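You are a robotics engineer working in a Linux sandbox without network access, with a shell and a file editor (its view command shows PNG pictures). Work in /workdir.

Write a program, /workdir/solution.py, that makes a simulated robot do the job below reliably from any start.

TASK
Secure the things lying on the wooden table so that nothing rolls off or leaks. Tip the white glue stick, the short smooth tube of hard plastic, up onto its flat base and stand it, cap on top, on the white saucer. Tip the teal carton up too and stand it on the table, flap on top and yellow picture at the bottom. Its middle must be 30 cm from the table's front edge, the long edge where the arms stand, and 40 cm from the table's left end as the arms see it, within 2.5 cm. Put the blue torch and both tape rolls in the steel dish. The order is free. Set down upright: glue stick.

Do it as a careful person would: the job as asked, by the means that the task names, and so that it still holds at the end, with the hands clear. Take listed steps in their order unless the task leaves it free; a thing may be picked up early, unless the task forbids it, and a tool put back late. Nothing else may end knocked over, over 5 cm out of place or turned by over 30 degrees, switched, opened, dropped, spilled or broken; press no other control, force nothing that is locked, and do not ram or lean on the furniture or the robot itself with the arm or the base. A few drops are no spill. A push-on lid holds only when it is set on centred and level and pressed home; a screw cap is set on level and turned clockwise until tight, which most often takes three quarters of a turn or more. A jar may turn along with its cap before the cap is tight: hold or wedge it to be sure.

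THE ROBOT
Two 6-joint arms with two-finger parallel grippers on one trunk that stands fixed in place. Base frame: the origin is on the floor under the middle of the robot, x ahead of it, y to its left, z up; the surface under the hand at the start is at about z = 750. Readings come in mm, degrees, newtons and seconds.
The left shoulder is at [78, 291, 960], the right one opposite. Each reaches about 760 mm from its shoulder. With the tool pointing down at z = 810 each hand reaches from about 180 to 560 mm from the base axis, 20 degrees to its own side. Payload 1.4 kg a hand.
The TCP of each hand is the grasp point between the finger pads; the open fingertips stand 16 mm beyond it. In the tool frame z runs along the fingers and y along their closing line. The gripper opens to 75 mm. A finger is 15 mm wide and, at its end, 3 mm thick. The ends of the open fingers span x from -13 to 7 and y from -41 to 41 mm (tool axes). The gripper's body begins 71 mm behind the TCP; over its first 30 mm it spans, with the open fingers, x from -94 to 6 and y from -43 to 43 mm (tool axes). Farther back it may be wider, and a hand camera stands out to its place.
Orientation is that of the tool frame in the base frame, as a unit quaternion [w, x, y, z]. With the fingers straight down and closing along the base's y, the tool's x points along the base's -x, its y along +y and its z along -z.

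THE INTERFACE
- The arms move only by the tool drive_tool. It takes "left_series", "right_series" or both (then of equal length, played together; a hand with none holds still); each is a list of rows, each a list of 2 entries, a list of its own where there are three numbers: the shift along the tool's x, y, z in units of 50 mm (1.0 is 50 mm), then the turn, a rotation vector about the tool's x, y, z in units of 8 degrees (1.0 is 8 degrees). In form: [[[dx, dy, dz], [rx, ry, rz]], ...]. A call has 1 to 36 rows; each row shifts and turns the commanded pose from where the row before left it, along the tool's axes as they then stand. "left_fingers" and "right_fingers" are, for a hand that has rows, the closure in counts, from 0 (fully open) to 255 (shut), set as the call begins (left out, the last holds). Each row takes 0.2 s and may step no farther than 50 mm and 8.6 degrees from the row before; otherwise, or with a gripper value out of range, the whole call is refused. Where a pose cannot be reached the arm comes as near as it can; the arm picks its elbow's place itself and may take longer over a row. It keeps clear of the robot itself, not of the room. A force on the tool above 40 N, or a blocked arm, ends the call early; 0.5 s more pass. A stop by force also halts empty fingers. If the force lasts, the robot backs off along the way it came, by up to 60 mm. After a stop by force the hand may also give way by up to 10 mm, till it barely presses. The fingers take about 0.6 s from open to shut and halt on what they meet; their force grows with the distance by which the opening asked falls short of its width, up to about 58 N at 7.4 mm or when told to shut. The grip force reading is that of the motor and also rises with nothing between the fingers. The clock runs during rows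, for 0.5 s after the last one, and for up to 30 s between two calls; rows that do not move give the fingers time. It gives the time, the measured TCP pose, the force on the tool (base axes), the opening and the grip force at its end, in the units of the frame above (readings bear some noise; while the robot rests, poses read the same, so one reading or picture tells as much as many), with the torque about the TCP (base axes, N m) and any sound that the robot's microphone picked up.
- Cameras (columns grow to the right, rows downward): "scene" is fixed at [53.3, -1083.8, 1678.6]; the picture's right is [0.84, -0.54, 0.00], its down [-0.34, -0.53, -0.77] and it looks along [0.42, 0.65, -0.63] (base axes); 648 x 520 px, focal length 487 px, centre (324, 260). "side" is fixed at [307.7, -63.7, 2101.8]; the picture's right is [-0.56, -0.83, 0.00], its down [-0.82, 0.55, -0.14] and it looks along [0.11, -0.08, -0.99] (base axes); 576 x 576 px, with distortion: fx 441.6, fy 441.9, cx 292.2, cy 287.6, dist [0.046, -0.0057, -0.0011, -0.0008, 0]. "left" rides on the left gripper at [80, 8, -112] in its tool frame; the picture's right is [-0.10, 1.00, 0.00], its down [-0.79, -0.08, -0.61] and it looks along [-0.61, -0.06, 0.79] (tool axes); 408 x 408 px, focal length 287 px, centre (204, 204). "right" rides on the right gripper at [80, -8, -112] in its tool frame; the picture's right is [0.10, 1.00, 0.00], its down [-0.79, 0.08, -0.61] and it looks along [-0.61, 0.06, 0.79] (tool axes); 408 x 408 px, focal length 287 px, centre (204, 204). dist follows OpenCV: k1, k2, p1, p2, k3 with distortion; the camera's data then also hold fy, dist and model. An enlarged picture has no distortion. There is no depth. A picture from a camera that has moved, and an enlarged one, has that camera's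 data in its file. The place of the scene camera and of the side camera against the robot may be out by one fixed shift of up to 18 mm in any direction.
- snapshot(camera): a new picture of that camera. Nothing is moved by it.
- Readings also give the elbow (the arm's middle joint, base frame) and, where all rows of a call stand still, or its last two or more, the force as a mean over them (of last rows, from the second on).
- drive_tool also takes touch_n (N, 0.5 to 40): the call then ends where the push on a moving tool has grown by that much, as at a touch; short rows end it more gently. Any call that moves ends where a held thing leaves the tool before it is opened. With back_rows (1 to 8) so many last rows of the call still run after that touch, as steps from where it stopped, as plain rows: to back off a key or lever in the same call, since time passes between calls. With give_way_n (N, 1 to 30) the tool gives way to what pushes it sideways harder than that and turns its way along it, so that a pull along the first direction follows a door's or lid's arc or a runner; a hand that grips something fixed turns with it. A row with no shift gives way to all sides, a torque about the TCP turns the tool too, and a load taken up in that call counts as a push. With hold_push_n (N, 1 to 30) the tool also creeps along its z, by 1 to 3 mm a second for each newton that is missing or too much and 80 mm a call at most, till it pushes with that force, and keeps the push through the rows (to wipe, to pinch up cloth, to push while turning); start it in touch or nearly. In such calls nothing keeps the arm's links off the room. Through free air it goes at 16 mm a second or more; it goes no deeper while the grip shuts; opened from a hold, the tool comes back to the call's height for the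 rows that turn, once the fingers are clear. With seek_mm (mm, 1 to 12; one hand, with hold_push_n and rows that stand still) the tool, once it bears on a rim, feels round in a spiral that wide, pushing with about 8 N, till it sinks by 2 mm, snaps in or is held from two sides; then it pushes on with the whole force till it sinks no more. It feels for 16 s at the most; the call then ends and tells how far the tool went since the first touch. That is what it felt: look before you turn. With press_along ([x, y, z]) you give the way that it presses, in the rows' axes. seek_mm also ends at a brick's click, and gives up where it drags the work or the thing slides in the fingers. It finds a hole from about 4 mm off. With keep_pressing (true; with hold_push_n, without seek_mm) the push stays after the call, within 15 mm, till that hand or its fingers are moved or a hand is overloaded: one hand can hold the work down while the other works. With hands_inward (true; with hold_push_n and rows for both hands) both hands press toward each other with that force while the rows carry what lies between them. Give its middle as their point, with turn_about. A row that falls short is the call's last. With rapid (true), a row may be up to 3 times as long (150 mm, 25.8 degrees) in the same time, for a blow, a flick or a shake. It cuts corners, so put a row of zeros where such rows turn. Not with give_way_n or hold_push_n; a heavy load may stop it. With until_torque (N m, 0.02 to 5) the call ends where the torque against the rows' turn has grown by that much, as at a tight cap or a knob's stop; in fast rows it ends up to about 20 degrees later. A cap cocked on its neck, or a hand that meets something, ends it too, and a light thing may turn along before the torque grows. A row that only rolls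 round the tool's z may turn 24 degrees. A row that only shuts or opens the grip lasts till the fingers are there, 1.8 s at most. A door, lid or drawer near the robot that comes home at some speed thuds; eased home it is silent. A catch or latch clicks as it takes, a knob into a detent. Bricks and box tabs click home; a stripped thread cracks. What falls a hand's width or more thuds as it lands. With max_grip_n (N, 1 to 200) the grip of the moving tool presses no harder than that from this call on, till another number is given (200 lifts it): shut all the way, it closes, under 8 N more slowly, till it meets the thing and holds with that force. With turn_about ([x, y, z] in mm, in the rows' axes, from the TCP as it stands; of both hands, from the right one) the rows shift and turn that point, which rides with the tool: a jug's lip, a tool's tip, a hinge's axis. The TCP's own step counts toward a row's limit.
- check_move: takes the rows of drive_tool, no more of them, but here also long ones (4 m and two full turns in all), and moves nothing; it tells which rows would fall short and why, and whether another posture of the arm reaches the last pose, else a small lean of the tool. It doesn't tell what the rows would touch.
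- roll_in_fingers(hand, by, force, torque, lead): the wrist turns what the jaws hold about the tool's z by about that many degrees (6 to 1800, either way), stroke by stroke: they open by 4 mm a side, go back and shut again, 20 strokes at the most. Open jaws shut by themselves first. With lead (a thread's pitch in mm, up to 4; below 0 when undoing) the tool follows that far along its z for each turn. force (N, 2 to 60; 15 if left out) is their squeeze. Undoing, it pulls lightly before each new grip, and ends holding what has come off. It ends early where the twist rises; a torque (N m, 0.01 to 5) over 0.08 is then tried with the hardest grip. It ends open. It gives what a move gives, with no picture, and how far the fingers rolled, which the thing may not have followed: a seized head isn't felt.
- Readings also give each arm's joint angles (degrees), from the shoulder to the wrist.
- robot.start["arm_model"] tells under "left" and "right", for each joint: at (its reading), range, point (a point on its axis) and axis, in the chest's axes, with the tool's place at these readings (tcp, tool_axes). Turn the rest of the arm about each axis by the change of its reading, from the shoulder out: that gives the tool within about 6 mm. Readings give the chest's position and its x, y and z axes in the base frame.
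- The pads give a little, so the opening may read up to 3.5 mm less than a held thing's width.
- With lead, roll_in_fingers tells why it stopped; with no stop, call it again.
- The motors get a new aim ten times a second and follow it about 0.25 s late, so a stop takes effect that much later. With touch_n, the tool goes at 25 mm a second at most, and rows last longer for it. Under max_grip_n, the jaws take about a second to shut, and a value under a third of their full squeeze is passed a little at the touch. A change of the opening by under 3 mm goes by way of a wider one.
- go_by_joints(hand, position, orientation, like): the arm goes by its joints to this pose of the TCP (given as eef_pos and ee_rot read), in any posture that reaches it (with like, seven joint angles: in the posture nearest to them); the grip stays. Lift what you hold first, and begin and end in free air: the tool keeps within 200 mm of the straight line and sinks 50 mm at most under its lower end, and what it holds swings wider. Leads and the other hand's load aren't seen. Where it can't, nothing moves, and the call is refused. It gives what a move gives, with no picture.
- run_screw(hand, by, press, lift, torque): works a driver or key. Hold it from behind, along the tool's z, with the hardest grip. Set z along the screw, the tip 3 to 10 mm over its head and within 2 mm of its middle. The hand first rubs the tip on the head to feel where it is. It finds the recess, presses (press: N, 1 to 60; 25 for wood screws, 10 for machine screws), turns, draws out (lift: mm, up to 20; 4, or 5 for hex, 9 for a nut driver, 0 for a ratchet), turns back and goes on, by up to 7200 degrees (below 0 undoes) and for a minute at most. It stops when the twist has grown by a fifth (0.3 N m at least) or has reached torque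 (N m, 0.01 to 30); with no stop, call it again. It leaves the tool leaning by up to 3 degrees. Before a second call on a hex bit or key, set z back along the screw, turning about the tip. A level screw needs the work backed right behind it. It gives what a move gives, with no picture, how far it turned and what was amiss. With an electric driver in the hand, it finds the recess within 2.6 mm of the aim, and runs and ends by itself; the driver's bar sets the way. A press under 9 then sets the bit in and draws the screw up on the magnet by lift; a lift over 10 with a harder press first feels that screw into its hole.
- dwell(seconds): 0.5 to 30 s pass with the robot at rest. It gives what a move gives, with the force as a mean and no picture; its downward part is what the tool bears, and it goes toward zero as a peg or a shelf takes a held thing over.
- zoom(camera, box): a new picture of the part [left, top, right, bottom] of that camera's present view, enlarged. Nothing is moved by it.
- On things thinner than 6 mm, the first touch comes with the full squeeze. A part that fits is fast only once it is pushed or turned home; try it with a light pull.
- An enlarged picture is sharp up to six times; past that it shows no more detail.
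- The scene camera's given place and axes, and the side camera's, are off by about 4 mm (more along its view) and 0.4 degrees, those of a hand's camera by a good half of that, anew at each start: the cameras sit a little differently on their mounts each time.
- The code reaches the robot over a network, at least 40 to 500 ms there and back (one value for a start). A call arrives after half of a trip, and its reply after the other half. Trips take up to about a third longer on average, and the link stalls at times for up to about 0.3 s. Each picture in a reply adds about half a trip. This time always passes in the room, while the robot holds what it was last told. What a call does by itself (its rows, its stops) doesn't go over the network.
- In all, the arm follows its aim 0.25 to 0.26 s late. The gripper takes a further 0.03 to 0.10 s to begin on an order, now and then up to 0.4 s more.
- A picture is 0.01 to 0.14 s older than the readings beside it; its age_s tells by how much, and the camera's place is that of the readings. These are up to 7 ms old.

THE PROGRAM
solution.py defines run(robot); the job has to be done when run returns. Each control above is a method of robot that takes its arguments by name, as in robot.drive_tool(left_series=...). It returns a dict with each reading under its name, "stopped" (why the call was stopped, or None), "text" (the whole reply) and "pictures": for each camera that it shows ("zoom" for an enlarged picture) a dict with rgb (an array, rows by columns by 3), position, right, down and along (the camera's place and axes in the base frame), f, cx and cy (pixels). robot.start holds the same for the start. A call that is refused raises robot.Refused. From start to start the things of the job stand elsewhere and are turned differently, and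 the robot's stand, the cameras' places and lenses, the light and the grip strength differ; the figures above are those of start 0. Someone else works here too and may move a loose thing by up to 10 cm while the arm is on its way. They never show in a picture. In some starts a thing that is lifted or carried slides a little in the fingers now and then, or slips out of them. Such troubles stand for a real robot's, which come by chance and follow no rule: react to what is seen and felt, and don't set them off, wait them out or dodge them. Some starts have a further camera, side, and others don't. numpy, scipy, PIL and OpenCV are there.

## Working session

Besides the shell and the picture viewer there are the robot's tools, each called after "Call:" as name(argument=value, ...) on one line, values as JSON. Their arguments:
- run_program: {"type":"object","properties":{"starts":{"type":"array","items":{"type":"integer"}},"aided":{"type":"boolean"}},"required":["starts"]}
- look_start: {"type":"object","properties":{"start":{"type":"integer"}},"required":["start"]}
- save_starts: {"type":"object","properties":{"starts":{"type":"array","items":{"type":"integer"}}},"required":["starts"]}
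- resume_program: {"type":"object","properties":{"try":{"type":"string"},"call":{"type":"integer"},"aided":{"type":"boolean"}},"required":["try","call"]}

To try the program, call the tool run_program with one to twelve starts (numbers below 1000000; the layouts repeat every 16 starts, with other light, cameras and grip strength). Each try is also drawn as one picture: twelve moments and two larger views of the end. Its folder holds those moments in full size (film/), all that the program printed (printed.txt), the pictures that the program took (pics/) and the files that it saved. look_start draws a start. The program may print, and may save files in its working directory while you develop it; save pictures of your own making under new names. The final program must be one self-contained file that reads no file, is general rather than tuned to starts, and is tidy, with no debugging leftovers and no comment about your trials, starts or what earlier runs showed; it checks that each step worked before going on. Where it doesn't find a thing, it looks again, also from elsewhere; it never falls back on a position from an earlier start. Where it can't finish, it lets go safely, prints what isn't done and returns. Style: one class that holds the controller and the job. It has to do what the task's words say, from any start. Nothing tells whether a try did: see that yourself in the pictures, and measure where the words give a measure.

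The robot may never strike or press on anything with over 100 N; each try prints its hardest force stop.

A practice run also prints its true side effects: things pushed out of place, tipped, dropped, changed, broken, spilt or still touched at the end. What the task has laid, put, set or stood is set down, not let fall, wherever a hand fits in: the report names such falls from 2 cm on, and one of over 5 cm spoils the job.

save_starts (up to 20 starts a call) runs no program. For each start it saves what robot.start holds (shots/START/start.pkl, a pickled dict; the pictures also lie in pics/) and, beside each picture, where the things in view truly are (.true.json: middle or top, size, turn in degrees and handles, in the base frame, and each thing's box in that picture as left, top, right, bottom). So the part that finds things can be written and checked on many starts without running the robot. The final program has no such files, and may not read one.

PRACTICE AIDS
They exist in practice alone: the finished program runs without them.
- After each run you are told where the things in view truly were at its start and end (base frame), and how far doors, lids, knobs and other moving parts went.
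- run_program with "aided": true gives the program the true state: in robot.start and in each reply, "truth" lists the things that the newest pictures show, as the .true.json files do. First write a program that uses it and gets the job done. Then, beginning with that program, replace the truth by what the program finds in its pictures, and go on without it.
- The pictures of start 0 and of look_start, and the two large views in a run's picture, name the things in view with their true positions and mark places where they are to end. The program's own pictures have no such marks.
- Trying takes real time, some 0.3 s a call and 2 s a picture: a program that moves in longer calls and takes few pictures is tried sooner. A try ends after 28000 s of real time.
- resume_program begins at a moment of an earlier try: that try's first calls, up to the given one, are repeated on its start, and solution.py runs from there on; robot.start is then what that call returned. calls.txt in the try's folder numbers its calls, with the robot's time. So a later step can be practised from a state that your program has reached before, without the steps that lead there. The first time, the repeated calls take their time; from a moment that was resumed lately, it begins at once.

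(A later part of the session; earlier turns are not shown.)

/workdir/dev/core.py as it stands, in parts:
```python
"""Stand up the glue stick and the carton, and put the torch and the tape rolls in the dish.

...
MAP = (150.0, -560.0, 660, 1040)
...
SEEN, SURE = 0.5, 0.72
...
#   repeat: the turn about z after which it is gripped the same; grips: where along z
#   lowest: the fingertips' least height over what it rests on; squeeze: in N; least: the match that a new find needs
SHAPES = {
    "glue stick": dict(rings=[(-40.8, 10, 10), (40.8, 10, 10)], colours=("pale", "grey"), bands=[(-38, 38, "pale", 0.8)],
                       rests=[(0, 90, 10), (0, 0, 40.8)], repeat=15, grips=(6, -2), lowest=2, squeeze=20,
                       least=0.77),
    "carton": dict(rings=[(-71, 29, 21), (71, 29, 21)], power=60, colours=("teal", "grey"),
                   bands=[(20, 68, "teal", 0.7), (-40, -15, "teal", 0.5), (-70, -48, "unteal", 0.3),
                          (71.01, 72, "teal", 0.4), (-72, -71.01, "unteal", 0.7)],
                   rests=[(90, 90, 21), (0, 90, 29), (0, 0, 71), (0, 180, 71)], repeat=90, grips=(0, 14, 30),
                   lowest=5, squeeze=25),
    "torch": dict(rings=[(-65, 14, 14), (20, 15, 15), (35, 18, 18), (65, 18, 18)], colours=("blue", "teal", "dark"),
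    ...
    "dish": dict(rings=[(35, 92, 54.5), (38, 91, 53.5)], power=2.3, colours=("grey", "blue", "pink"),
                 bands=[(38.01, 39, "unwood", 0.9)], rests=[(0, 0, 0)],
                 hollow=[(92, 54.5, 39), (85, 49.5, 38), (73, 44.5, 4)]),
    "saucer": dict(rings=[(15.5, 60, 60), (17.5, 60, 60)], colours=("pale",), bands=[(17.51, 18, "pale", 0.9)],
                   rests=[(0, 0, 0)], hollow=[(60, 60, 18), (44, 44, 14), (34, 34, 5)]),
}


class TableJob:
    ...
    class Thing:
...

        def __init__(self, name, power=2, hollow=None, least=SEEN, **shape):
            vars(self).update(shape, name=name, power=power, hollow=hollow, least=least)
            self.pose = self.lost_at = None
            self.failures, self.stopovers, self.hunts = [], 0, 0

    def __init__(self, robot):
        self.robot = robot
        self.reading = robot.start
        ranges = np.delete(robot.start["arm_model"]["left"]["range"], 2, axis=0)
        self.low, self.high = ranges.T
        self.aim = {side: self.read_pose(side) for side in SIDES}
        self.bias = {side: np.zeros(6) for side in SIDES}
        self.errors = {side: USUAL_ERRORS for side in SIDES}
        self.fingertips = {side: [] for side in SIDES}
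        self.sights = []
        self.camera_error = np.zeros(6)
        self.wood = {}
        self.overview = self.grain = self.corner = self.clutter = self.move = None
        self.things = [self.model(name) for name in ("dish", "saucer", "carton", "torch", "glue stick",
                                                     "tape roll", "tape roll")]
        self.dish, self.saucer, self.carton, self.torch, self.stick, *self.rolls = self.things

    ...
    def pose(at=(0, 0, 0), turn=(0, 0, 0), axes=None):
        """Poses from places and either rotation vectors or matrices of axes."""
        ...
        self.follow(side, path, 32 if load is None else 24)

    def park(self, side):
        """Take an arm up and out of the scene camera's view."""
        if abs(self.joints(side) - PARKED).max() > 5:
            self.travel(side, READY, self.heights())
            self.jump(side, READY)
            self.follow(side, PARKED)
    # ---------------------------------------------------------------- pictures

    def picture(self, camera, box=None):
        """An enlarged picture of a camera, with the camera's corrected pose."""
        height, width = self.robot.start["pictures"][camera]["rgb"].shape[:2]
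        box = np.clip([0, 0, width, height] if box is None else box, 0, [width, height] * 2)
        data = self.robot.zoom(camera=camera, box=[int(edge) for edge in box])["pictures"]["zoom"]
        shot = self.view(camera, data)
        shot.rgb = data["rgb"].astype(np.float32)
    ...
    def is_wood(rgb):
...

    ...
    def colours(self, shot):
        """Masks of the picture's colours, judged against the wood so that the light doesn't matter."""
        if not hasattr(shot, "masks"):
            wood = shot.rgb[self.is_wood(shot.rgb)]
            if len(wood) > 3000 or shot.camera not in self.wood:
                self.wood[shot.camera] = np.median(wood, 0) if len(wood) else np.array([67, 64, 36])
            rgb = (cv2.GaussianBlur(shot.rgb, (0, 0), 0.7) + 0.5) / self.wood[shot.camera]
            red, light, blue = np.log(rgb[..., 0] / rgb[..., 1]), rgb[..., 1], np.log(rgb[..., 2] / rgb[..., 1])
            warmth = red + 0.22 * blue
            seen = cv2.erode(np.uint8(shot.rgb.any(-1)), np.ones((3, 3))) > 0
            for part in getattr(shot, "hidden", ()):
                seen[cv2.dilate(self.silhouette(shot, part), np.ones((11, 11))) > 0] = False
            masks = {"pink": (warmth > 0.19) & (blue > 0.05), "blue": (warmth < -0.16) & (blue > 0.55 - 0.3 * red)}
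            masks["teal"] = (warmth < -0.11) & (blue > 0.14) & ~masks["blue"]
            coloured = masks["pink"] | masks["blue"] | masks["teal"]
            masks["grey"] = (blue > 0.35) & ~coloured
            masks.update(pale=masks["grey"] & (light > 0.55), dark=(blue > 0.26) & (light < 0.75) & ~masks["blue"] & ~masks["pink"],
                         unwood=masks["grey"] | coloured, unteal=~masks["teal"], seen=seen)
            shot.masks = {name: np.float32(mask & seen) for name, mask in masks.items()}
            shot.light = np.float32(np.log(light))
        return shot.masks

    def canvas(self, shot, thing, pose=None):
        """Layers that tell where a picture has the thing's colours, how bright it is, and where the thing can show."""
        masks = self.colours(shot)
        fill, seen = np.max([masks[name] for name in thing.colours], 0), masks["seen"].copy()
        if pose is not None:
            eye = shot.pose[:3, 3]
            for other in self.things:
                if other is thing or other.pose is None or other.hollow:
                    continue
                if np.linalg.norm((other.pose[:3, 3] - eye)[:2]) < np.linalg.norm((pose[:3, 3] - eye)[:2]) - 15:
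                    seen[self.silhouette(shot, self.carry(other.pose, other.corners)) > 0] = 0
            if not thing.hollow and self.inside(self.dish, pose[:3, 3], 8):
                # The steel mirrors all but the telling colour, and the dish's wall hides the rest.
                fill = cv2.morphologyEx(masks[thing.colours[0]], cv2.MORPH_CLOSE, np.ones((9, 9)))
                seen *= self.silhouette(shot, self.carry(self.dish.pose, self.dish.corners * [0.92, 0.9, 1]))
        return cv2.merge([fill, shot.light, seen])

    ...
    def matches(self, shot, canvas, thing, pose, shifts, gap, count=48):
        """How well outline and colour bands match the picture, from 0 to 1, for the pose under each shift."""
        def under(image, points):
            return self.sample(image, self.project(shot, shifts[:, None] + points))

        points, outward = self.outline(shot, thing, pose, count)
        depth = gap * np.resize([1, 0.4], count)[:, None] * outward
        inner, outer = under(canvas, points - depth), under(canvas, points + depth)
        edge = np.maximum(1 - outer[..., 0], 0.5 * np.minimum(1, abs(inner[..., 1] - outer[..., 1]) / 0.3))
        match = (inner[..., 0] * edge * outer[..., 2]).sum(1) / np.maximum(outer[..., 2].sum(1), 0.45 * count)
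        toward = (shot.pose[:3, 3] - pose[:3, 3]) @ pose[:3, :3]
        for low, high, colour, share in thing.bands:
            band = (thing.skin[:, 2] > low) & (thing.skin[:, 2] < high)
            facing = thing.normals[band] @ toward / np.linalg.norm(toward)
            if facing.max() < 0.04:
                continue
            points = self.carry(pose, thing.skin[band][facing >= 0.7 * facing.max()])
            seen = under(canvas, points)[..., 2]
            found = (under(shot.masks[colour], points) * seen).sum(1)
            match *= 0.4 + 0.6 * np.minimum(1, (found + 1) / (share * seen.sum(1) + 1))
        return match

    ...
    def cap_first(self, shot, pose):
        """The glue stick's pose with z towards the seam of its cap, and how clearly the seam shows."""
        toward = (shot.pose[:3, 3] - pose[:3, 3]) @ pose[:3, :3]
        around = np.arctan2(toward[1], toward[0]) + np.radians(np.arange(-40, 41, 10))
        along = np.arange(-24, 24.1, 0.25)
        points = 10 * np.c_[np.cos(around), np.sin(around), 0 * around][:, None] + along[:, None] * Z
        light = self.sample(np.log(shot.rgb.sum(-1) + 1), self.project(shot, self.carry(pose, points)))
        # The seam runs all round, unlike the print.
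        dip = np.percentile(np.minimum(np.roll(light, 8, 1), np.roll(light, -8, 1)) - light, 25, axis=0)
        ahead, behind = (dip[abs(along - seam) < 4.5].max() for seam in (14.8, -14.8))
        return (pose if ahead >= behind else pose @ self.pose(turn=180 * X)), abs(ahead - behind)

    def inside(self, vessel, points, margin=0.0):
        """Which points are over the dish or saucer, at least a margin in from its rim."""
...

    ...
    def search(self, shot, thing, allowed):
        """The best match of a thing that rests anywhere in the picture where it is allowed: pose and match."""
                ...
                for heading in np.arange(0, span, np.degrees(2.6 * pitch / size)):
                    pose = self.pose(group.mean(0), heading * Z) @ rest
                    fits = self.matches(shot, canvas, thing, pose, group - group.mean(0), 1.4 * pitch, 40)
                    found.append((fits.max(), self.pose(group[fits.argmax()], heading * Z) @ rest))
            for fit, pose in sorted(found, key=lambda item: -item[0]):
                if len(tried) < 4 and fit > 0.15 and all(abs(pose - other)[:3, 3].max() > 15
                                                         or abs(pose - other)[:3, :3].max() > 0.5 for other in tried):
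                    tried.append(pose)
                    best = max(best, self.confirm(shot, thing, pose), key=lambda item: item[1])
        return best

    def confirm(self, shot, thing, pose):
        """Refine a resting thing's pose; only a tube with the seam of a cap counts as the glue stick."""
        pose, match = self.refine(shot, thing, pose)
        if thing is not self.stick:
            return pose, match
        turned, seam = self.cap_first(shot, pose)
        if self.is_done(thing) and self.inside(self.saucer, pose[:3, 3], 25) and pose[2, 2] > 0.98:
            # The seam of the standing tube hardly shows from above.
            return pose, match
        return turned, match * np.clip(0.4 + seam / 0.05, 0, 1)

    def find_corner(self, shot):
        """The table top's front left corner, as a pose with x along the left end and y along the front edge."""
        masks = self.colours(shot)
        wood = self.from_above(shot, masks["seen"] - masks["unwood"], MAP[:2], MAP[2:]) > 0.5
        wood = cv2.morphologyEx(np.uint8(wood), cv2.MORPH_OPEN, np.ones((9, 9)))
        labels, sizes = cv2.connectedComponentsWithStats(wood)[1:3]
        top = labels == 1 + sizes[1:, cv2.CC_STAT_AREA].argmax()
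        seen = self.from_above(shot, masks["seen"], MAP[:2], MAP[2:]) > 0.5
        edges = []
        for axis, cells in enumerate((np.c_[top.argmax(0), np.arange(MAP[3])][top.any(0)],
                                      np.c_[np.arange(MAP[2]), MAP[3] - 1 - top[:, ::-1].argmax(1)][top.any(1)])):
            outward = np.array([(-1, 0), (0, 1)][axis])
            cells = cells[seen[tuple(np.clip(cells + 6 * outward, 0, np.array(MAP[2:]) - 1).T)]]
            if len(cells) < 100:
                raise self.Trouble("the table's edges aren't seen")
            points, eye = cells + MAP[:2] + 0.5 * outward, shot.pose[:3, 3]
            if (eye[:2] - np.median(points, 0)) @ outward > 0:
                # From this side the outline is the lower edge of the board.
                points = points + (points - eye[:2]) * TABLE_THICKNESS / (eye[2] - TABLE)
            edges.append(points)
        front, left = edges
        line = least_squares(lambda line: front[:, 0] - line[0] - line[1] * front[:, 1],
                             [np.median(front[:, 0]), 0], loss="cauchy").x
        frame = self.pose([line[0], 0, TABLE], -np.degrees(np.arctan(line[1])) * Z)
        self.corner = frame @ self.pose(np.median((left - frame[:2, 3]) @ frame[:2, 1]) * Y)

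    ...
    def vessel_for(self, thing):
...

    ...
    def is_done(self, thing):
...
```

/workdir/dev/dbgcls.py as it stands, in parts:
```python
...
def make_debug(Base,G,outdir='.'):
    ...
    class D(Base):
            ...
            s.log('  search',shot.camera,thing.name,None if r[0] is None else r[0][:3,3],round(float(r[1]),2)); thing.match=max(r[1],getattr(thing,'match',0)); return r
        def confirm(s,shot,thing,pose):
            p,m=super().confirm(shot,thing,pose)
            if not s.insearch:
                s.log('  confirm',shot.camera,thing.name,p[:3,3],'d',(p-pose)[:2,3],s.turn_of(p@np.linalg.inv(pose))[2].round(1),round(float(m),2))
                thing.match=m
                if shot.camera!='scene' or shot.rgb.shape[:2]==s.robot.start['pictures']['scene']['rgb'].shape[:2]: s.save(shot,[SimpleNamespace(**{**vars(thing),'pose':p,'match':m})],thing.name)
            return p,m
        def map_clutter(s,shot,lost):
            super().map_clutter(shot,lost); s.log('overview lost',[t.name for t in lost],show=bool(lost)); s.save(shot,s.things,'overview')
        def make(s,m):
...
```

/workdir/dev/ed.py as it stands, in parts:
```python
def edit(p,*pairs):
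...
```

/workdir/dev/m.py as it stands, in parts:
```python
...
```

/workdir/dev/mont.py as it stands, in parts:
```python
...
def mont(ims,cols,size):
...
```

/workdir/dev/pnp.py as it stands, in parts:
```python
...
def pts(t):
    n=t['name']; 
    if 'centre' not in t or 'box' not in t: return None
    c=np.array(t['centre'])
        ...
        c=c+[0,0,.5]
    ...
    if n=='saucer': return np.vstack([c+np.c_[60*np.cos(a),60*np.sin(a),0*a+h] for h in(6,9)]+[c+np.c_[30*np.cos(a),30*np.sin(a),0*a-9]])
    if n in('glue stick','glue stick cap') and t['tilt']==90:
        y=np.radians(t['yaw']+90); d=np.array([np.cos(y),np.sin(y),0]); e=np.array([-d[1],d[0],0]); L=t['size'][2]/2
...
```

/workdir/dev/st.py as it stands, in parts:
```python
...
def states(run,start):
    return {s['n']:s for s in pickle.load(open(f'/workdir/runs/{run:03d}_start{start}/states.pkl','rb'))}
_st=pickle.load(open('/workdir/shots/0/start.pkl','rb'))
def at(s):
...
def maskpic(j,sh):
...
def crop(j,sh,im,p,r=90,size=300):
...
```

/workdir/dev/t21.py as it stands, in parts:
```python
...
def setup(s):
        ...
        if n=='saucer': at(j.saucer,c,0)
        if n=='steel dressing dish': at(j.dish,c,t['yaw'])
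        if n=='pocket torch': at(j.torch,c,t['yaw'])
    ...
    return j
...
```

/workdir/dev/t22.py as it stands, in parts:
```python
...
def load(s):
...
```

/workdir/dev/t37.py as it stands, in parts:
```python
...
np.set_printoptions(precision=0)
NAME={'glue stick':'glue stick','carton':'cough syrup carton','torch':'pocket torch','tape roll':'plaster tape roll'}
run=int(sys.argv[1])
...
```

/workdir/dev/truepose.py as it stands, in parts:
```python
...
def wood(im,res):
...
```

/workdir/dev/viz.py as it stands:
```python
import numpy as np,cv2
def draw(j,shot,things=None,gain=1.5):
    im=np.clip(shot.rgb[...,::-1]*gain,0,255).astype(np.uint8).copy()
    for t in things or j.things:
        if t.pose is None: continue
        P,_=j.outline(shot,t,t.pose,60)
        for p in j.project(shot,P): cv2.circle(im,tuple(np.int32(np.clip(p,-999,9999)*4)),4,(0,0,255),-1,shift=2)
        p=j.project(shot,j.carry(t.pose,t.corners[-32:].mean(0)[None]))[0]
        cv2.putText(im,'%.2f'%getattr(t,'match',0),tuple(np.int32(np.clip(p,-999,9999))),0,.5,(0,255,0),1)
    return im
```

```bash
cd /workdir/dev; python3 - <<'E'
from st import *
L=pickle.load(open('../runs/011_start22/log.pkl','rb')); last=None
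for i,(n,k,r) in enumerate(L):
    if isinstance(r,dict) and r.get('truth'):
        for t in r['truth']:
            if t['name']=='torch switch' and (t['now'],t['centre'])!=last: print(i,n,t['now'],t['centre'],end='; '); last=(t['now'],t['centre'])
E
echo; grep -n " goal \| stop \|close_in" ../runs/011_start22/dbg.txt | cut -d' ' -f1,4- | head -16; grep -h "close_in left [0-9-]" ../runs/011*/dbg.txt | awk '{printf "%.0f ",$NF}'; python3 m.py 11:22 7 8 9 10 11 12 16 18 19 24 26 27
```

```text
0 start 0.0 [390.0, 330.0, 784.0]; 49 drive_tool -0.0 [389.0, 330.0, 784.0]; 50 drive_tool -0.0 [391.0, 330.0, 832.0]; 51 drive_tool -0.0 [389.0, 330.0, 835.0]; 53 drive_tool 0.0 [395.0, -105.0, 836.0]; 55 drive_tool -0.0 [396.0, -106.0, 812.0]; 56 drive_tool -0.0 [395.0, -105.0, 801.0]; 57 drive_tool -0.0 [395.0, -105.0, 789.0]; 58 drive_tool -0.0 [394.0, -105.0, 784.0]; 59 drive_tool -0.0 [394.0, -106.0, 784.0]; 82 drive_tool -0.0 [391.0, -105.0, 784.0]; 83 drive_tool -0.0 [391.0, -105.0, 831.0]; 84 drive_tool -0.0 [391.0, -104.0, 835.0]; 86 drive_tool 0.0 [440.0, -240.0, 841.0]; 90 drive_tool -0.0 [439.0, -240.0, 830.0]; 91 drive_tool -0.0 [440.0, -240.0, 817.0]; 92 drive_tool -0.0 [439.0, -240.0, 806.0]; 93 drive_tool -0.0 [440.0, -240.0, 798.0]; 94 drive_tool -0.0 [440.0, -240.0, 791.0]; 95 drive_tool -0.0 [438.0, -241.0, 788.0]; 96 drive_tool -0.0 [439.0, -241.0, 788.0]; 133 drive_tool 1.1 [437.0, -241.0, 788.0]; 164 drive_tool 1.1 [437.0, -242.0, 788.0]; 165 drive_tool 1.1 [438.0, -243.0, 788.0]; 
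12:[41 torch l stop v0.74 lean 2>2 [ 382. -104.  767.]
23:[49   close_in left None
38:[61   close_in left -2.3508073027265937
54:[73 torch r goal v1.41 lean 13>13 [ 423. -239.  771.]
65:[82   close_in left None
83:[97   close_in left 0.3901814663549885
101:[110 tape  r goal v1.34 lean 0>0 [ 461. -265.  769.]
112:[118   close_in left None
130:[132   close_in left -0.8338547005674855
150:[145 tape  r goal v1.31 lean 10>10 [ 405. -283.  769.]
161:[153   close_in left None
179:[166   close_in left -0.6141575224631879
200:[179 carto l goal v0.76 lean 45>45 [574.   5. 821.]
211:[186   close_in left None
224:[199   close_in left 8.002068339059747
241:[211 glue  l goal v1.09 lean 40>50 [608. 227. 796.]
2 -1 -2 3 3 -2 2 9 2 -1 -0 0 1 -5 2 -2 0 -1 -1 8 3 2 -5 -4 -5 1 0 3 -1 1 1 2 1 10 -1 1 -4 -1 2 2 13 
```

View /workdir/pics/t.png

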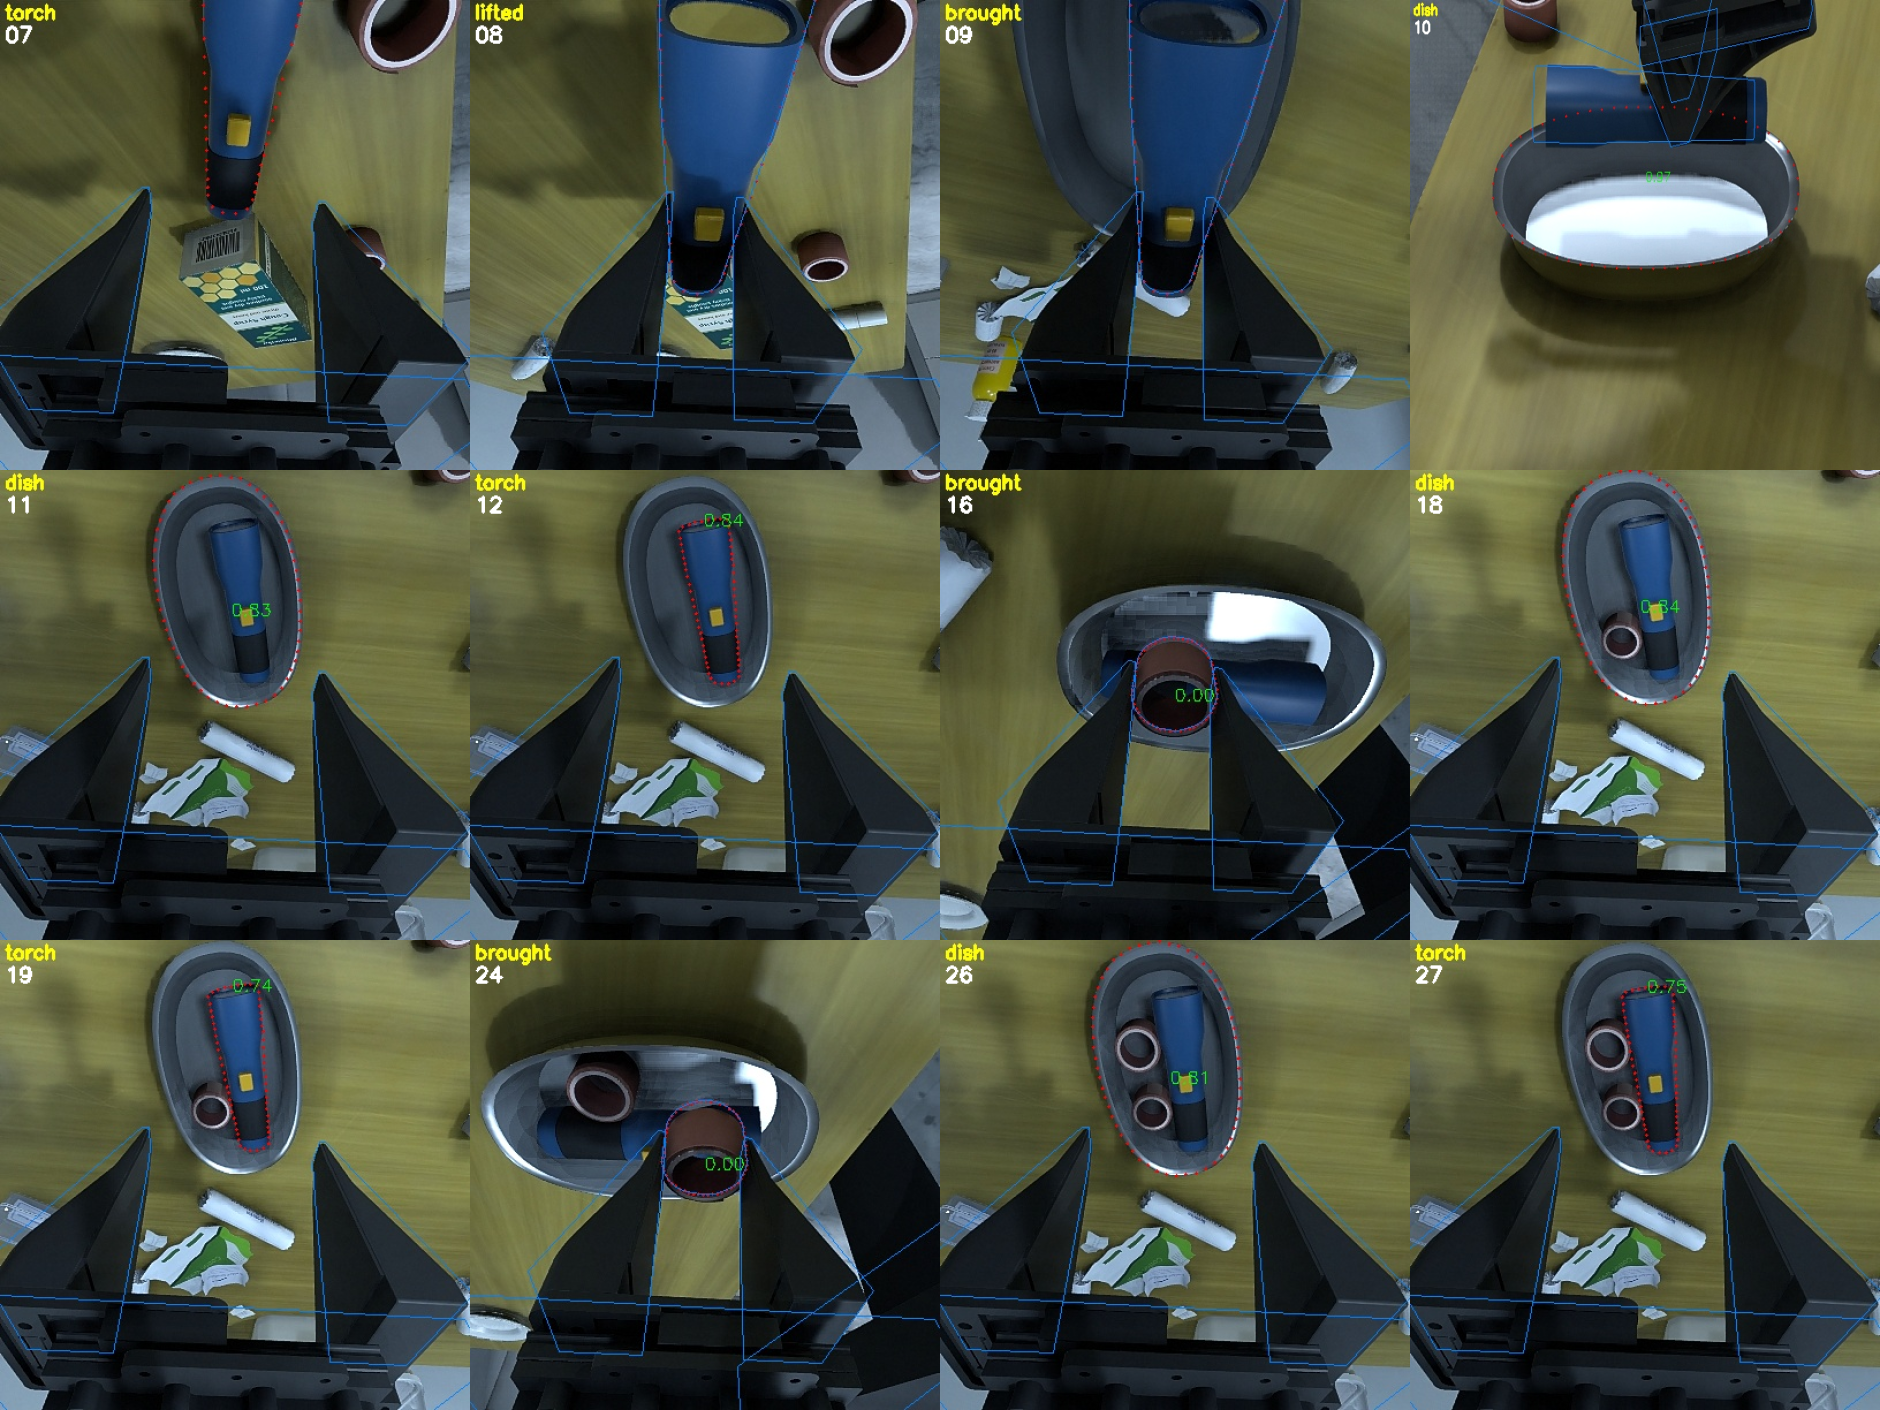

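```bash
cd /workdir/dev; cp core.py core11.py; cat > mkset.py <<'E'
# attach true poses (in the program's frame) to the saved states of an aided run
from st import *
import re
NAME={'glue stick':'glue stick','carton':'cough syrup carton','torch':'pocket torch','tape roll':'plaster tape roll','dish':'steel dressing dish','saucer':'saucer'}
run=int(sys.argv[1])
for s in map(int,sys.argv[2:]):
    d=f'/workdir/runs/{run:03d}_start{s}'; S=states(run,s); L=pickle.load(open(d+'/log.pkl','rb'))
    offs=[]
    for v in S.values():
        if v['tag']=='lifted' and v['move']['name'] in('tape roll','glue stick'):
            m=v['move']; p=v['tool'][m['side']]@np.linalg.inv(m['grasp']); c=p[:3,3]-(4.3*p[:3,2] if m['name']=='glue stick' else 0)
            T=[t['centre'] for t in v['truth'] if t['name']==NAME[m['name']]]
            if T: offs.append(min((c-t for t in T),key=np.linalg.norm))
    off=np.median(offs,0)*[1,1,0]
    # call index of each state
    idx=[int(l[1:].split()[0]) for l in open(d+'/dbg.txt') if 'overview lost' in l]; k=0
    pics=[i for i,(n,_,r) in enumerate(L) if n=='zoom']
    def truth(i):
        T={}
        for n,_,r in L[:i]:
            if isinstance(r,dict):
                new={}
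                for t in r.get('truth') or []:
                    if 'centre' in t: new.setdefault(t['name'],[]).append(t)
                for nm,ts in new.items():
                    T[nm]=ts if len(ts)>=len(T.get(nm,[])) else ts+[max(T[nm],key=lambda u:np.linalg.norm(np.subtract(u['centre'],ts[0]['centre'])))]
        return T
    for n,v in S.items():
        if v['tag']=='overview': i=idx[k]; k+=1
        else: i=next(i for i in pics if L[i][2]['pictures']['zoom']['rgb'].shape==v['shot'].rgb.shape and (L[i][2]['pictures']['zoom']['rgb'][::7,::7]==v['shot'].rgb[::7,::7]).all())+1
        T=truth(i); true={}
        for nm,full in NAME.items():
            cs=[np.array(t['centre'])+off for t in T.get(full,[])]
            ax=None
            if nm=='glue stick' and cs:
                t=T[full][0]; y=np.radians(t['yaw']); cap=T.get('glue stick cap')
                ax=Z if t['tilt']<20 else np.array([np.sin(y),-np.cos(y),0]); cs=[cs[0]+4.3*ax]
            true[nm]=(cs,T.get(full))
        v['true']=true
    pickle.dump(list(S.values()),open(d+'/states.pkl','wb')); print(s,off,len(S))
E
python3 mkset.py 11 20 21 22 23 24 25
cat > t38.py <<'E'
# finding from scratch in every overview, and the best false find
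from st import *
np.set_printoptions(precision=0)
names=sys.argv[1].split(',')
for rs in sys.argv[2:]:
    run,s=map(int,rs.split(':')); R={}; seen=[]
    for n,v in states(run,s).items():
        if v['tag']!='overview': continue
        j,sh=at(v)
        for t in j.things:
            if t.name.split()[-1] not in names or (j.vessel_for(t) is j.dish and j.is_done(t)): continue
            cs=v['true'][t.name][0] if 'true' in v else [u.pose[:3,3] for u in j.things if u.name==t.name]
            c=min(cs,key=lambda c:np.linalg.norm(c-t.pose[:3,3]))
            key=(t.name,tuple(np.round(c/15)),j.carton.pose[2,2]>.9 and t is j.saucer)
            if key in seen: continue
            seen.append(key); old=t.pose; t.pose=None
            p,m=j.search(sh,t,lambda P:np.linalg.norm((P-c)[...,:2],axis=-1)<25)
            q,f=j.search(sh,t,lambda P:np.all([np.linalg.norm((P-c)[...,:2],axis=-1)>45 for c in cs],0)); t.pose=old
            R.setdefault(t.name,[]).append(f"{m:.2f}"+('' if p is None else f"{(p[:3,3]-c)[:2]}{'^' if p[2,2]>.9 else 'v' if p[2,2]<-.9 else ''}{'FLIP' if p[:3,2]@old[:3,2]<0 else ''}")+f"/{f:.2f}")
    print(rs,' | '.join(k[:3]+' '+' '.join(x) for k,x in R.items()),flush=True)
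E
time python3 t38.py carton 11:20 11:21 11:22 11:23 11:24 11:25 10:16 10:17 10:18 10:19
```

```text
20 [ 8.1  2.2 -0. ] 61
21 [ 0.9 -3.5  0. ] 49
22 [-13.5   3.2  -0. ] 41
23 [-0.3  6.9 -0. ] 47
24 [-1.6  1.8 -0. ] 57
25 [ 1.3  6.2 -0. ] 35
11:20 car 0.79[-3.  6.]/0.29 0.65[-3. 18.]^/0.53
11:21 car 0.75[-0. -4.]/0.40 0.71[ 0. -3.]/0.40 0.70[ 0. -6.]^/0.50
11:22 car 0.74[0. 1.]/0.21 0.64[ 0. 10.]^/0.53
11:23 car 0.82[ 0. -0.]/0.41 0.80[ 1. -1.]/0.42 0.62[2. 0.]^/0.45
11:24 car 0.71[-0. -1.]/0.40 0.78[ 1. -1.]/0.61 0.67[ 1. -1.]^/0.41
11:25 car 0.73[-2.  1.]/0.22 0.63[-2. -5.]^/0.63
10:16 car 0.81[-0.  0.]/0.31 0.68[-1. -4.]^/0.66
10:17 car 0.94[-0.  0.]/0.33 0.62[ 0. -0.]^/0.58
10:18 car 0.75[0. 0.]/0.40 0.65[0. 0.]^/0.39
10:19 car 0.67[-0.  0.]/0.41 0.72[-0. -0.]^/0.29
real	2m27.101s
user	2m24.286s
sys	0m1.752s
```

```bash
cd /workdir/dev; cat > t39.py <<'E'
from st import *
ims=[]
for rs in sys.argv[1:]:
    run,s=map(int,rs.split(':')); V=[v for v in states(run,s).values() if v['tag']=='overview']
    for v in (V[0],V[-1]):
        j,sh=at(v); p=v['true']['carton'][0][0] if 'true' in v else j.carton.pose[:3,3]
        im=np.uint8(np.clip(sh.rgb[...,::-1]*110/np.median(sh.rgb[j.is_wood(sh.rgb)][:,1]),0,255))
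        ims+=[crop(j,sh,im,p,r=110,size=235),crop(j,sh,maskpic(j,sh),p,r=110,size=235)]
cv2.imwrite('../pics/t.png',mont(ims,8,(235,235)))
E
python3 t39.py 11:20 11:21 11:22 11:23 11:24 11:25 10:16 10:17 10:18 10:19
```

```text
(no output)
```

View /workdir/pics/t.png

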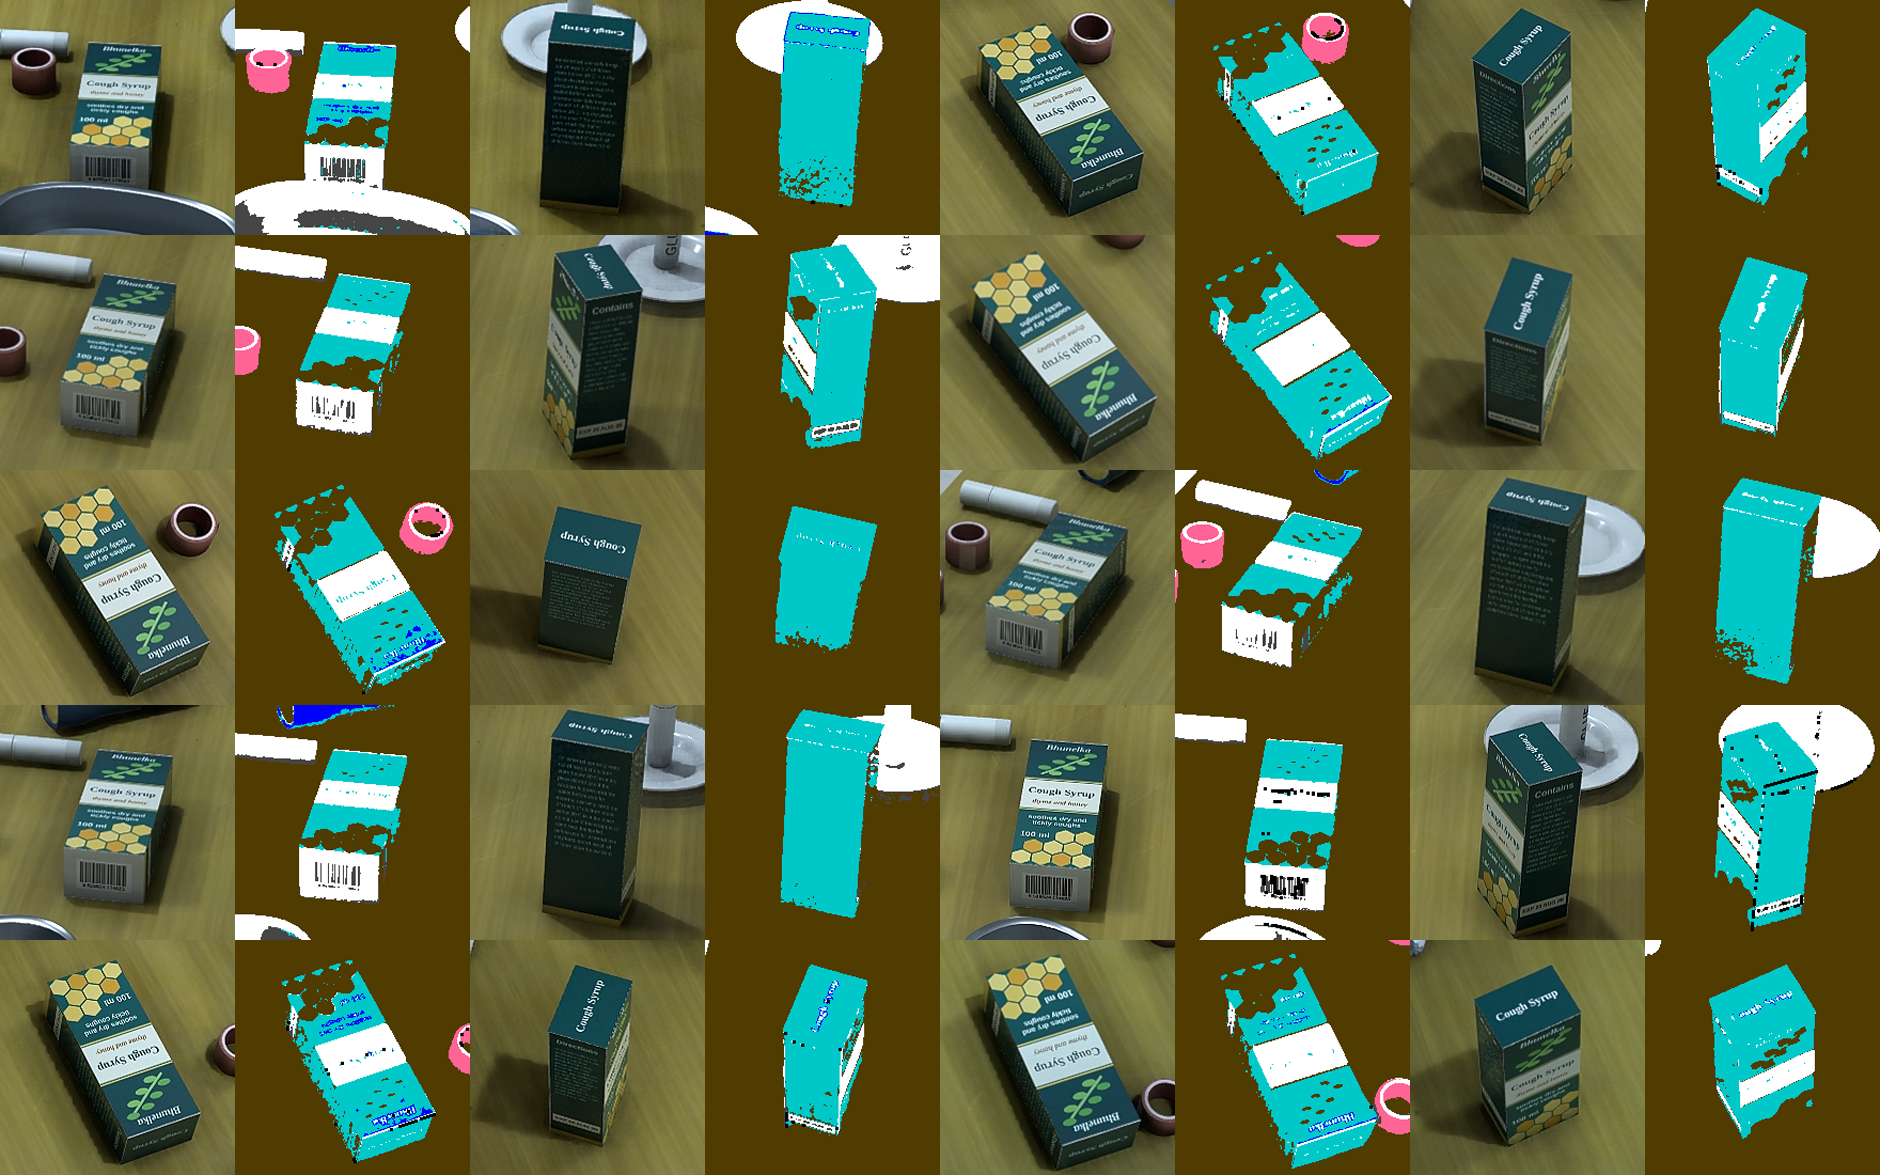

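```bash
cd /workdir/dev; cat > t40.py <<'E'
from st import *
ims=[]
for rs in sys.argv[1:]:
    run,s=map(int,rs.split(':')); V=[v for v in states(run,s).values() if v['tag']=='overview']
    for v in (V[0],V[-1]):
        j,sh=at(v); p=v['true']['carton'][0][0] if 'true' in v else j.carton.pose[:3,3]; j.colours(sh)
        rgb=(cv2.GaussianBlur(sh.rgb,(0,0),1.0)+.5)/j.wood['scene']; red,light,blue=np.log(rgb[...,0]/rgb[...,1]),rgb[...,1],np.log(rgb[...,2]/rgb[...,1])
        for ch in (red/.25,blue/.5):
            im=cv2.applyColorMap(np.uint8(np.clip(128+128*ch,0,255)),cv2.COLORMAP_JET); ims.append(crop(j,sh,im,p,r=110,size=235))
cv2.imwrite('../pics/t.png',mont(ims,8,(235,235)))
E
python3 t40.py 11:20 11:21 11:22 11:24 11:25 10:16
```

```text
(no output)
```

View /workdir/pics/t.png

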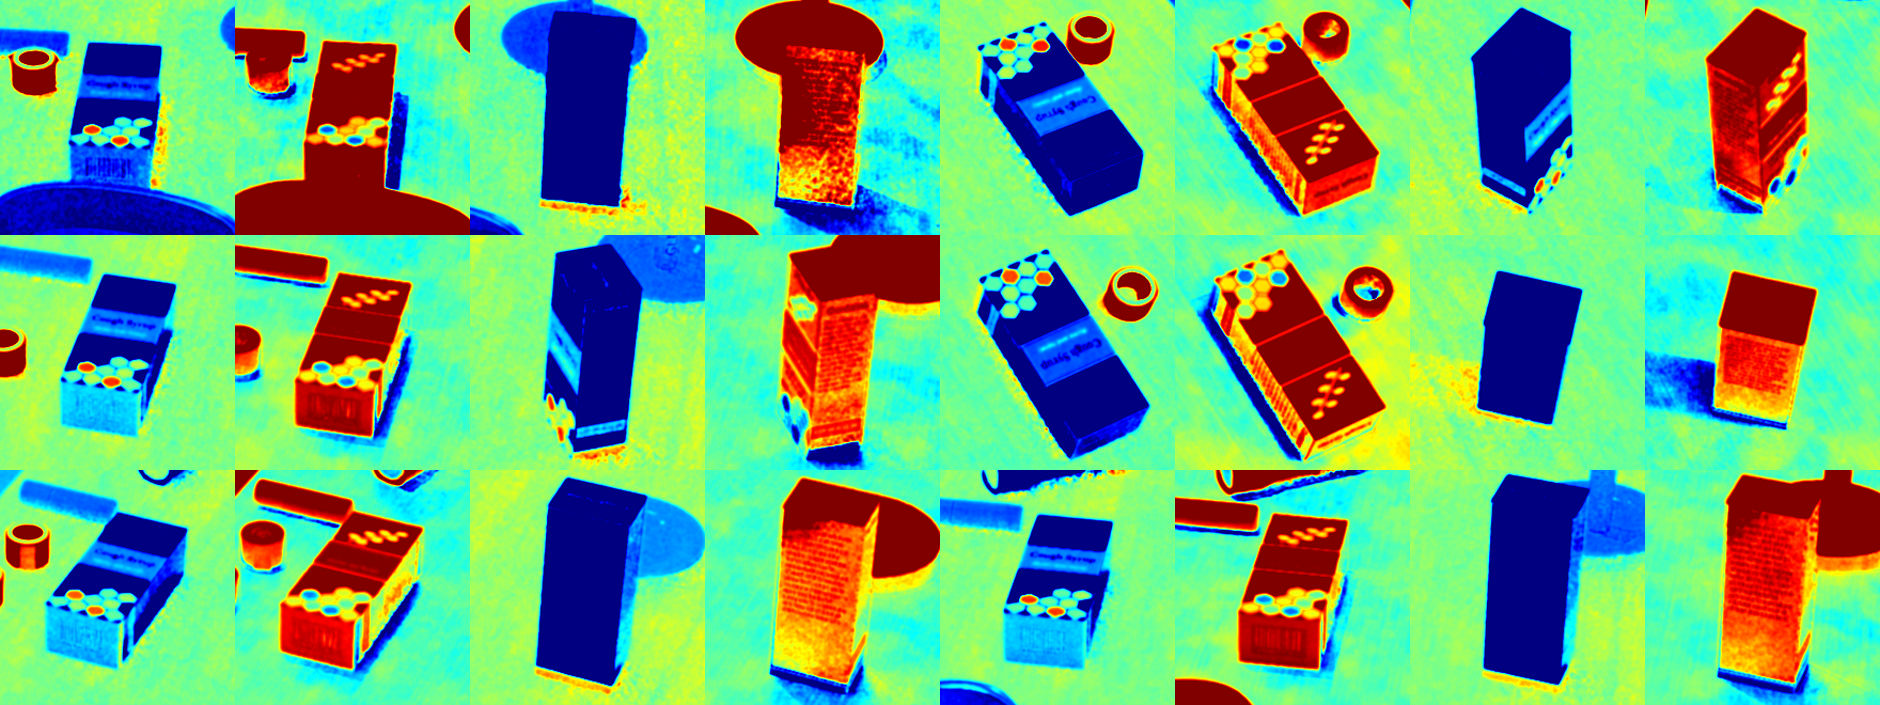

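```bash
cd /workdir/dev; python3 - <<'E'
from ed import edit
s=open('src/10_geo.py').read()
edit('00_head.py',
('''#   lowest: the fingertips' least height over what it rests on; squeeze: in N; least: the match that a new find needs
''','''#   lowest: the fingertips' least height over what it rests on; squeeze: in N
#   yellow: the z below which it looks like the wood; least: the match that a new find needs
'''),
('''colours=("teal", "grey"),
                   bands=[(20, 68, "teal", 0.7), (-40, -15, "teal", 0.5), (-70, -48, "unteal", 0.3),
''','''colours=("teal", "grey", "cool"),
                   bands=[(48, 68, "teal", 0.6), (18, 45, "cool", 0.6), (-40, -15, "cool", 0.5),
'''),
('''lowest=5, squeeze=25),''','''lowest=5, squeeze=25, yellow=-42, least=0.7),'''),
('''"unwood", 0.9)], rests=[(0, 0, 0)],''','''"unwood", 0.9)], rests=[(0, 0, 0)], least=0.65,'''),
('''rests=[(0, 0, 0)], hollow=[(60, 60, 18), (44, 44, 14), (34, 34, 5)]),
}
''','''rests=[(0, 0, 0)], least=0.7, hollow=[(60, 60, 18), (44, 44, 14), (34, 34, 5)]),
}

# The corners of a box round the torch's switch, which the fingers keep off.
SWITCH = np.array(list(product((-22, 22), (-11, 11), (-6, 12))))
'''))
edit('10_geo.py',
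('''hollow=None, least=SEEN, **shape):
            vars(self).update(shape, name=name, power=power, hollow=hollow, least=least)''',
'''hollow=None, yellow=-np.inf, least=SEEN, **shape):
            vars(self).update(shape, name=name, power=power, hollow=hollow, yellow=yellow, least=least)'''))
edit('50_things.py',
('''unwood=masks["grey"] | coloured, unteal=~masks["teal"], seen=seen)''','''cool=red < -0.1, unwood=masks["grey"] | coloured, unteal=~masks["teal"], seen=seen)'''),
('''        """Layers that tell where a picture has the thing's colours, how bright it is, and where the thing can show."""''',
 '''        """Layers of a picture: the thing's colours, the brightness, where the thing can show, and its telling colour."""'''),
('''        fill, seen = np.max([masks[name] for name in thing.colours], 0), masks["seen"].copy()
        if pose is not None:
''','''        telling, seen = masks[thing.colours[0]], masks["seen"].copy()
        fill = np.max([masks[name] for name in thing.colours], 0)
        if pose is not None:
'''),
('''                fill = cv2.morphologyEx(masks[thing.colours[0]], cv2.MORPH_CLOSE, np.ones((9, 9)))''',
 '''                fill = telling = cv2.morphologyEx(telling, cv2.MORPH_CLOSE, np.ones((9, 9)))'''),
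('''        return cv2.merge([fill, shot.light, seen])''','''        return cv2.merge([fill, shot.light, seen, telling])'''),
('''        edge = np.maximum(1 - outer[..., 0], 0.5 * np.minimum(1, abs(inner[..., 1] - outer[..., 1]) / 0.3))
        match = (inner[..., 0] * edge * outer[..., 2]).sum(1) / np.maximum(outer[..., 2].sum(1), 0.45 * count)
''','''        filled = np.maximum(inner[..., 0], (points - pose[:3, 3]) @ pose[:3, 2] < thing.yellow)
        edge = np.max([1 - outer[..., 0], inner[..., 3] - outer[..., 3],
                       0.5 * np.minimum(1, abs(inner[..., 1] - outer[..., 1]) / 0.3)], 0)
        match = (filled * edge * outer[..., 2]).sum(1) / np.maximum(outer[..., 2].sum(1), 0.45 * count)
'''),
('''                    best = max(best, self.confirm(shot, thing, pose), key=lambda item: item[1])
''','''                    best = max(best, self.confirm(shot, thing, pose, new=True), key=lambda item: item[1])
'''),
('''    def confirm(self, shot, thing, pose):
        """Refine a resting thing's pose; only a tube with the seam of a cap counts as the glue stick."""''',
'''    def confirm(self, shot, thing, pose, new=False):
        """Refine a resting thing's pose; a newly found tube counts as the glue stick only with the seam of a cap."""'''),
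('''        if self.is_done(thing) and self.inside(self.saucer, pose[:3, 3], 25) and pose[2, 2] > 0.98:
            # The seam of the standing tube hardly shows from above.
            return pose, match
        return turned, match * np.clip(0.4 + seam / 0.05, 0, 1)
''','''        if new:
            return turned, match * min(0.4 + seam / 0.05, 1)
        return turned if seam > 0.05 else pose, match
'''),
('''        ahead, behind = (dip[abs(along - seam) < 4.5].max() for seam in (14.8, -14.8))''',
 '''        ahead, behind = (dip[abs(along - seam) < 4.5].max(initial=0) for seam in (14.8, -14.8))'''),
('''points, eye = cells + MAP[:2] + 0.5 * outward, shot.pose[:3, 3]''','''points, eye = cells + MAP[:2] - 2 * outward, shot.pose[:3, 3]'''))
edit('/workdir/dev/dbgcls.py',('''        def confirm(s,shot,thing,pose):
            p,m=super().confirm(shot,thing,pose)''','''        def confirm(s,shot,thing,pose,new=False):
            p,m=super().confirm(shot,thing,pose,new)'''))
E
cat src/*.py > core.py; (python3 t38.py carton 11:20 11:21 11:22 11:23 11:24 11:25 10:16 10:17 10:18 10:19 > a.txt &  python3 t38.py stick,saucer,dish,torch,roll 11:20 11:21 11:22 11:23 11:24 11:25 > b.txt; wait); cat a.txt b.txt
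```

```text
11:20 car 0.86[-3.  5.]/0.67 0.91[-3.  5.]^/0.87
11:21 car 0.95[-1. -3.]/0.86 1.00[ 1. -4.]/0.89 1.00[ 0. -6.]^/0.86
11:22 car 0.90[1. 1.]/0.67 0.99[1. 1.]^/0.84
11:23 car 0.99[ 0. -0.]/0.88 0.99[ 1. -1.]/0.90 1.00[1. 0.]^/0.81
11:24 car 0.95[-0. -1.]/0.86 0.99[2. 0.]/0.85 1.00[ 1. -1.]^/0.83
11:25 car 0.96[-1.  0.]/0.74 0.89[-0.  3.]^/0.86
10:16 car 0.89[ 0. -1.]/0.68 0.93[2. 7.]^/0.87
10:17 car 0.97[ 0. -1.]/0.75 0.98[-0. -8.]^/0.80
10:18 car 0.95[0. 0.]/0.87 1.00[-0.  0.]^/0.82
10:19 car 0.93[-0.  0.]/0.86 1.00[-0. -0.]^/0.76
11:20 dis 0.90[-1.  3.]^/0.60 | sau 0.99[-1.  0.]^/0.40 0.00/0.52 | tor 0.66[-1.  6.]/0.52 | glu 0.97[-2.  7.]/0.36 0.99[-3.  6.]/0.31 0.78[-1.  4.]^/0.58 | tap 0.98[-2.  5.]^/0.59 0.78[-2.  8.]^/0.59 0.88[-3.  5.]^/0.55
11:21 dis 0.90[ 0. -5.]^/0.54 0.88[-1. -6.]^/0.54 | sau 1.00[ 2. -1.]^/0.35 1.00[ 2. -1.]^/0.35 | tor 0.84[ 2. -2.]/0.23 | glu 1.00[-0. -2.]/0.50 1.00[ 0. -2.]/0.50 0.73[ 2. -2.]^/0.50 | tap 0.93[-0. -4.]^/0.45 0.89[-0. -3.]^/0.45
11:22 dis 0.98[-0. -0.]^/0.47 | sau 1.00[ 2. -3.]^/0.37 1.00[ 3. -3.]^/0.37 | tor 0.87[2. 3.]/0.40 0.88[-0.  0.]/0.49 | glu 0.94[-1.  5.]/0.33 0.80[3. 0.]^/0.52 | tap 0.96[0. 2.]^/0.00 0.93[-0.  2.]^/0.00
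11:23 dis 0.95[1. 0.]^/0.47 | sau 1.00[2. 1.]^/0.43 1.00[2. 1.]^/0.43 | tor 0.89[2. 0.]/0.21 0.93[ 2. -0.]/0.26 | glu 0.99[-0.  0.]/0.30 0.62[30. -5.]/0.31 | tap 0.98[-0. -0.]^/0.00 0.98[-0. -1.]^/0.00
11:24 dis 0.94[ 2. -0.]^/0.46 | sau 1.00[2. 2.]^/0.33 1.00[2. 2.]^/0.33 | tor 0.89[-1.  1.]/0.24 0.89[ 0. -0.]/0.20 0.90[0. 0.]/0.23 | glu 1.00[-1.  0.]/0.29 1.00[-1.  0.]/0.26 0.73[1. 1.]^/0.26 | tap 0.96[-0. -1.]^/0.42 0.84[ 0. -2.]^/0.42
11:25 dis 0.90[-0. -0.]^/0.50 | sau 1.00[ 1. -3.]^/0.46 | tor 0.79[-1. -1.]/0.34 0.78[-1. -0.]/0.29 | glu 0.89[-2.  3.]/0.34 | tap 0.98[-1.  1.]^/0.00 0.93[-1.  1.]^/0.00
```

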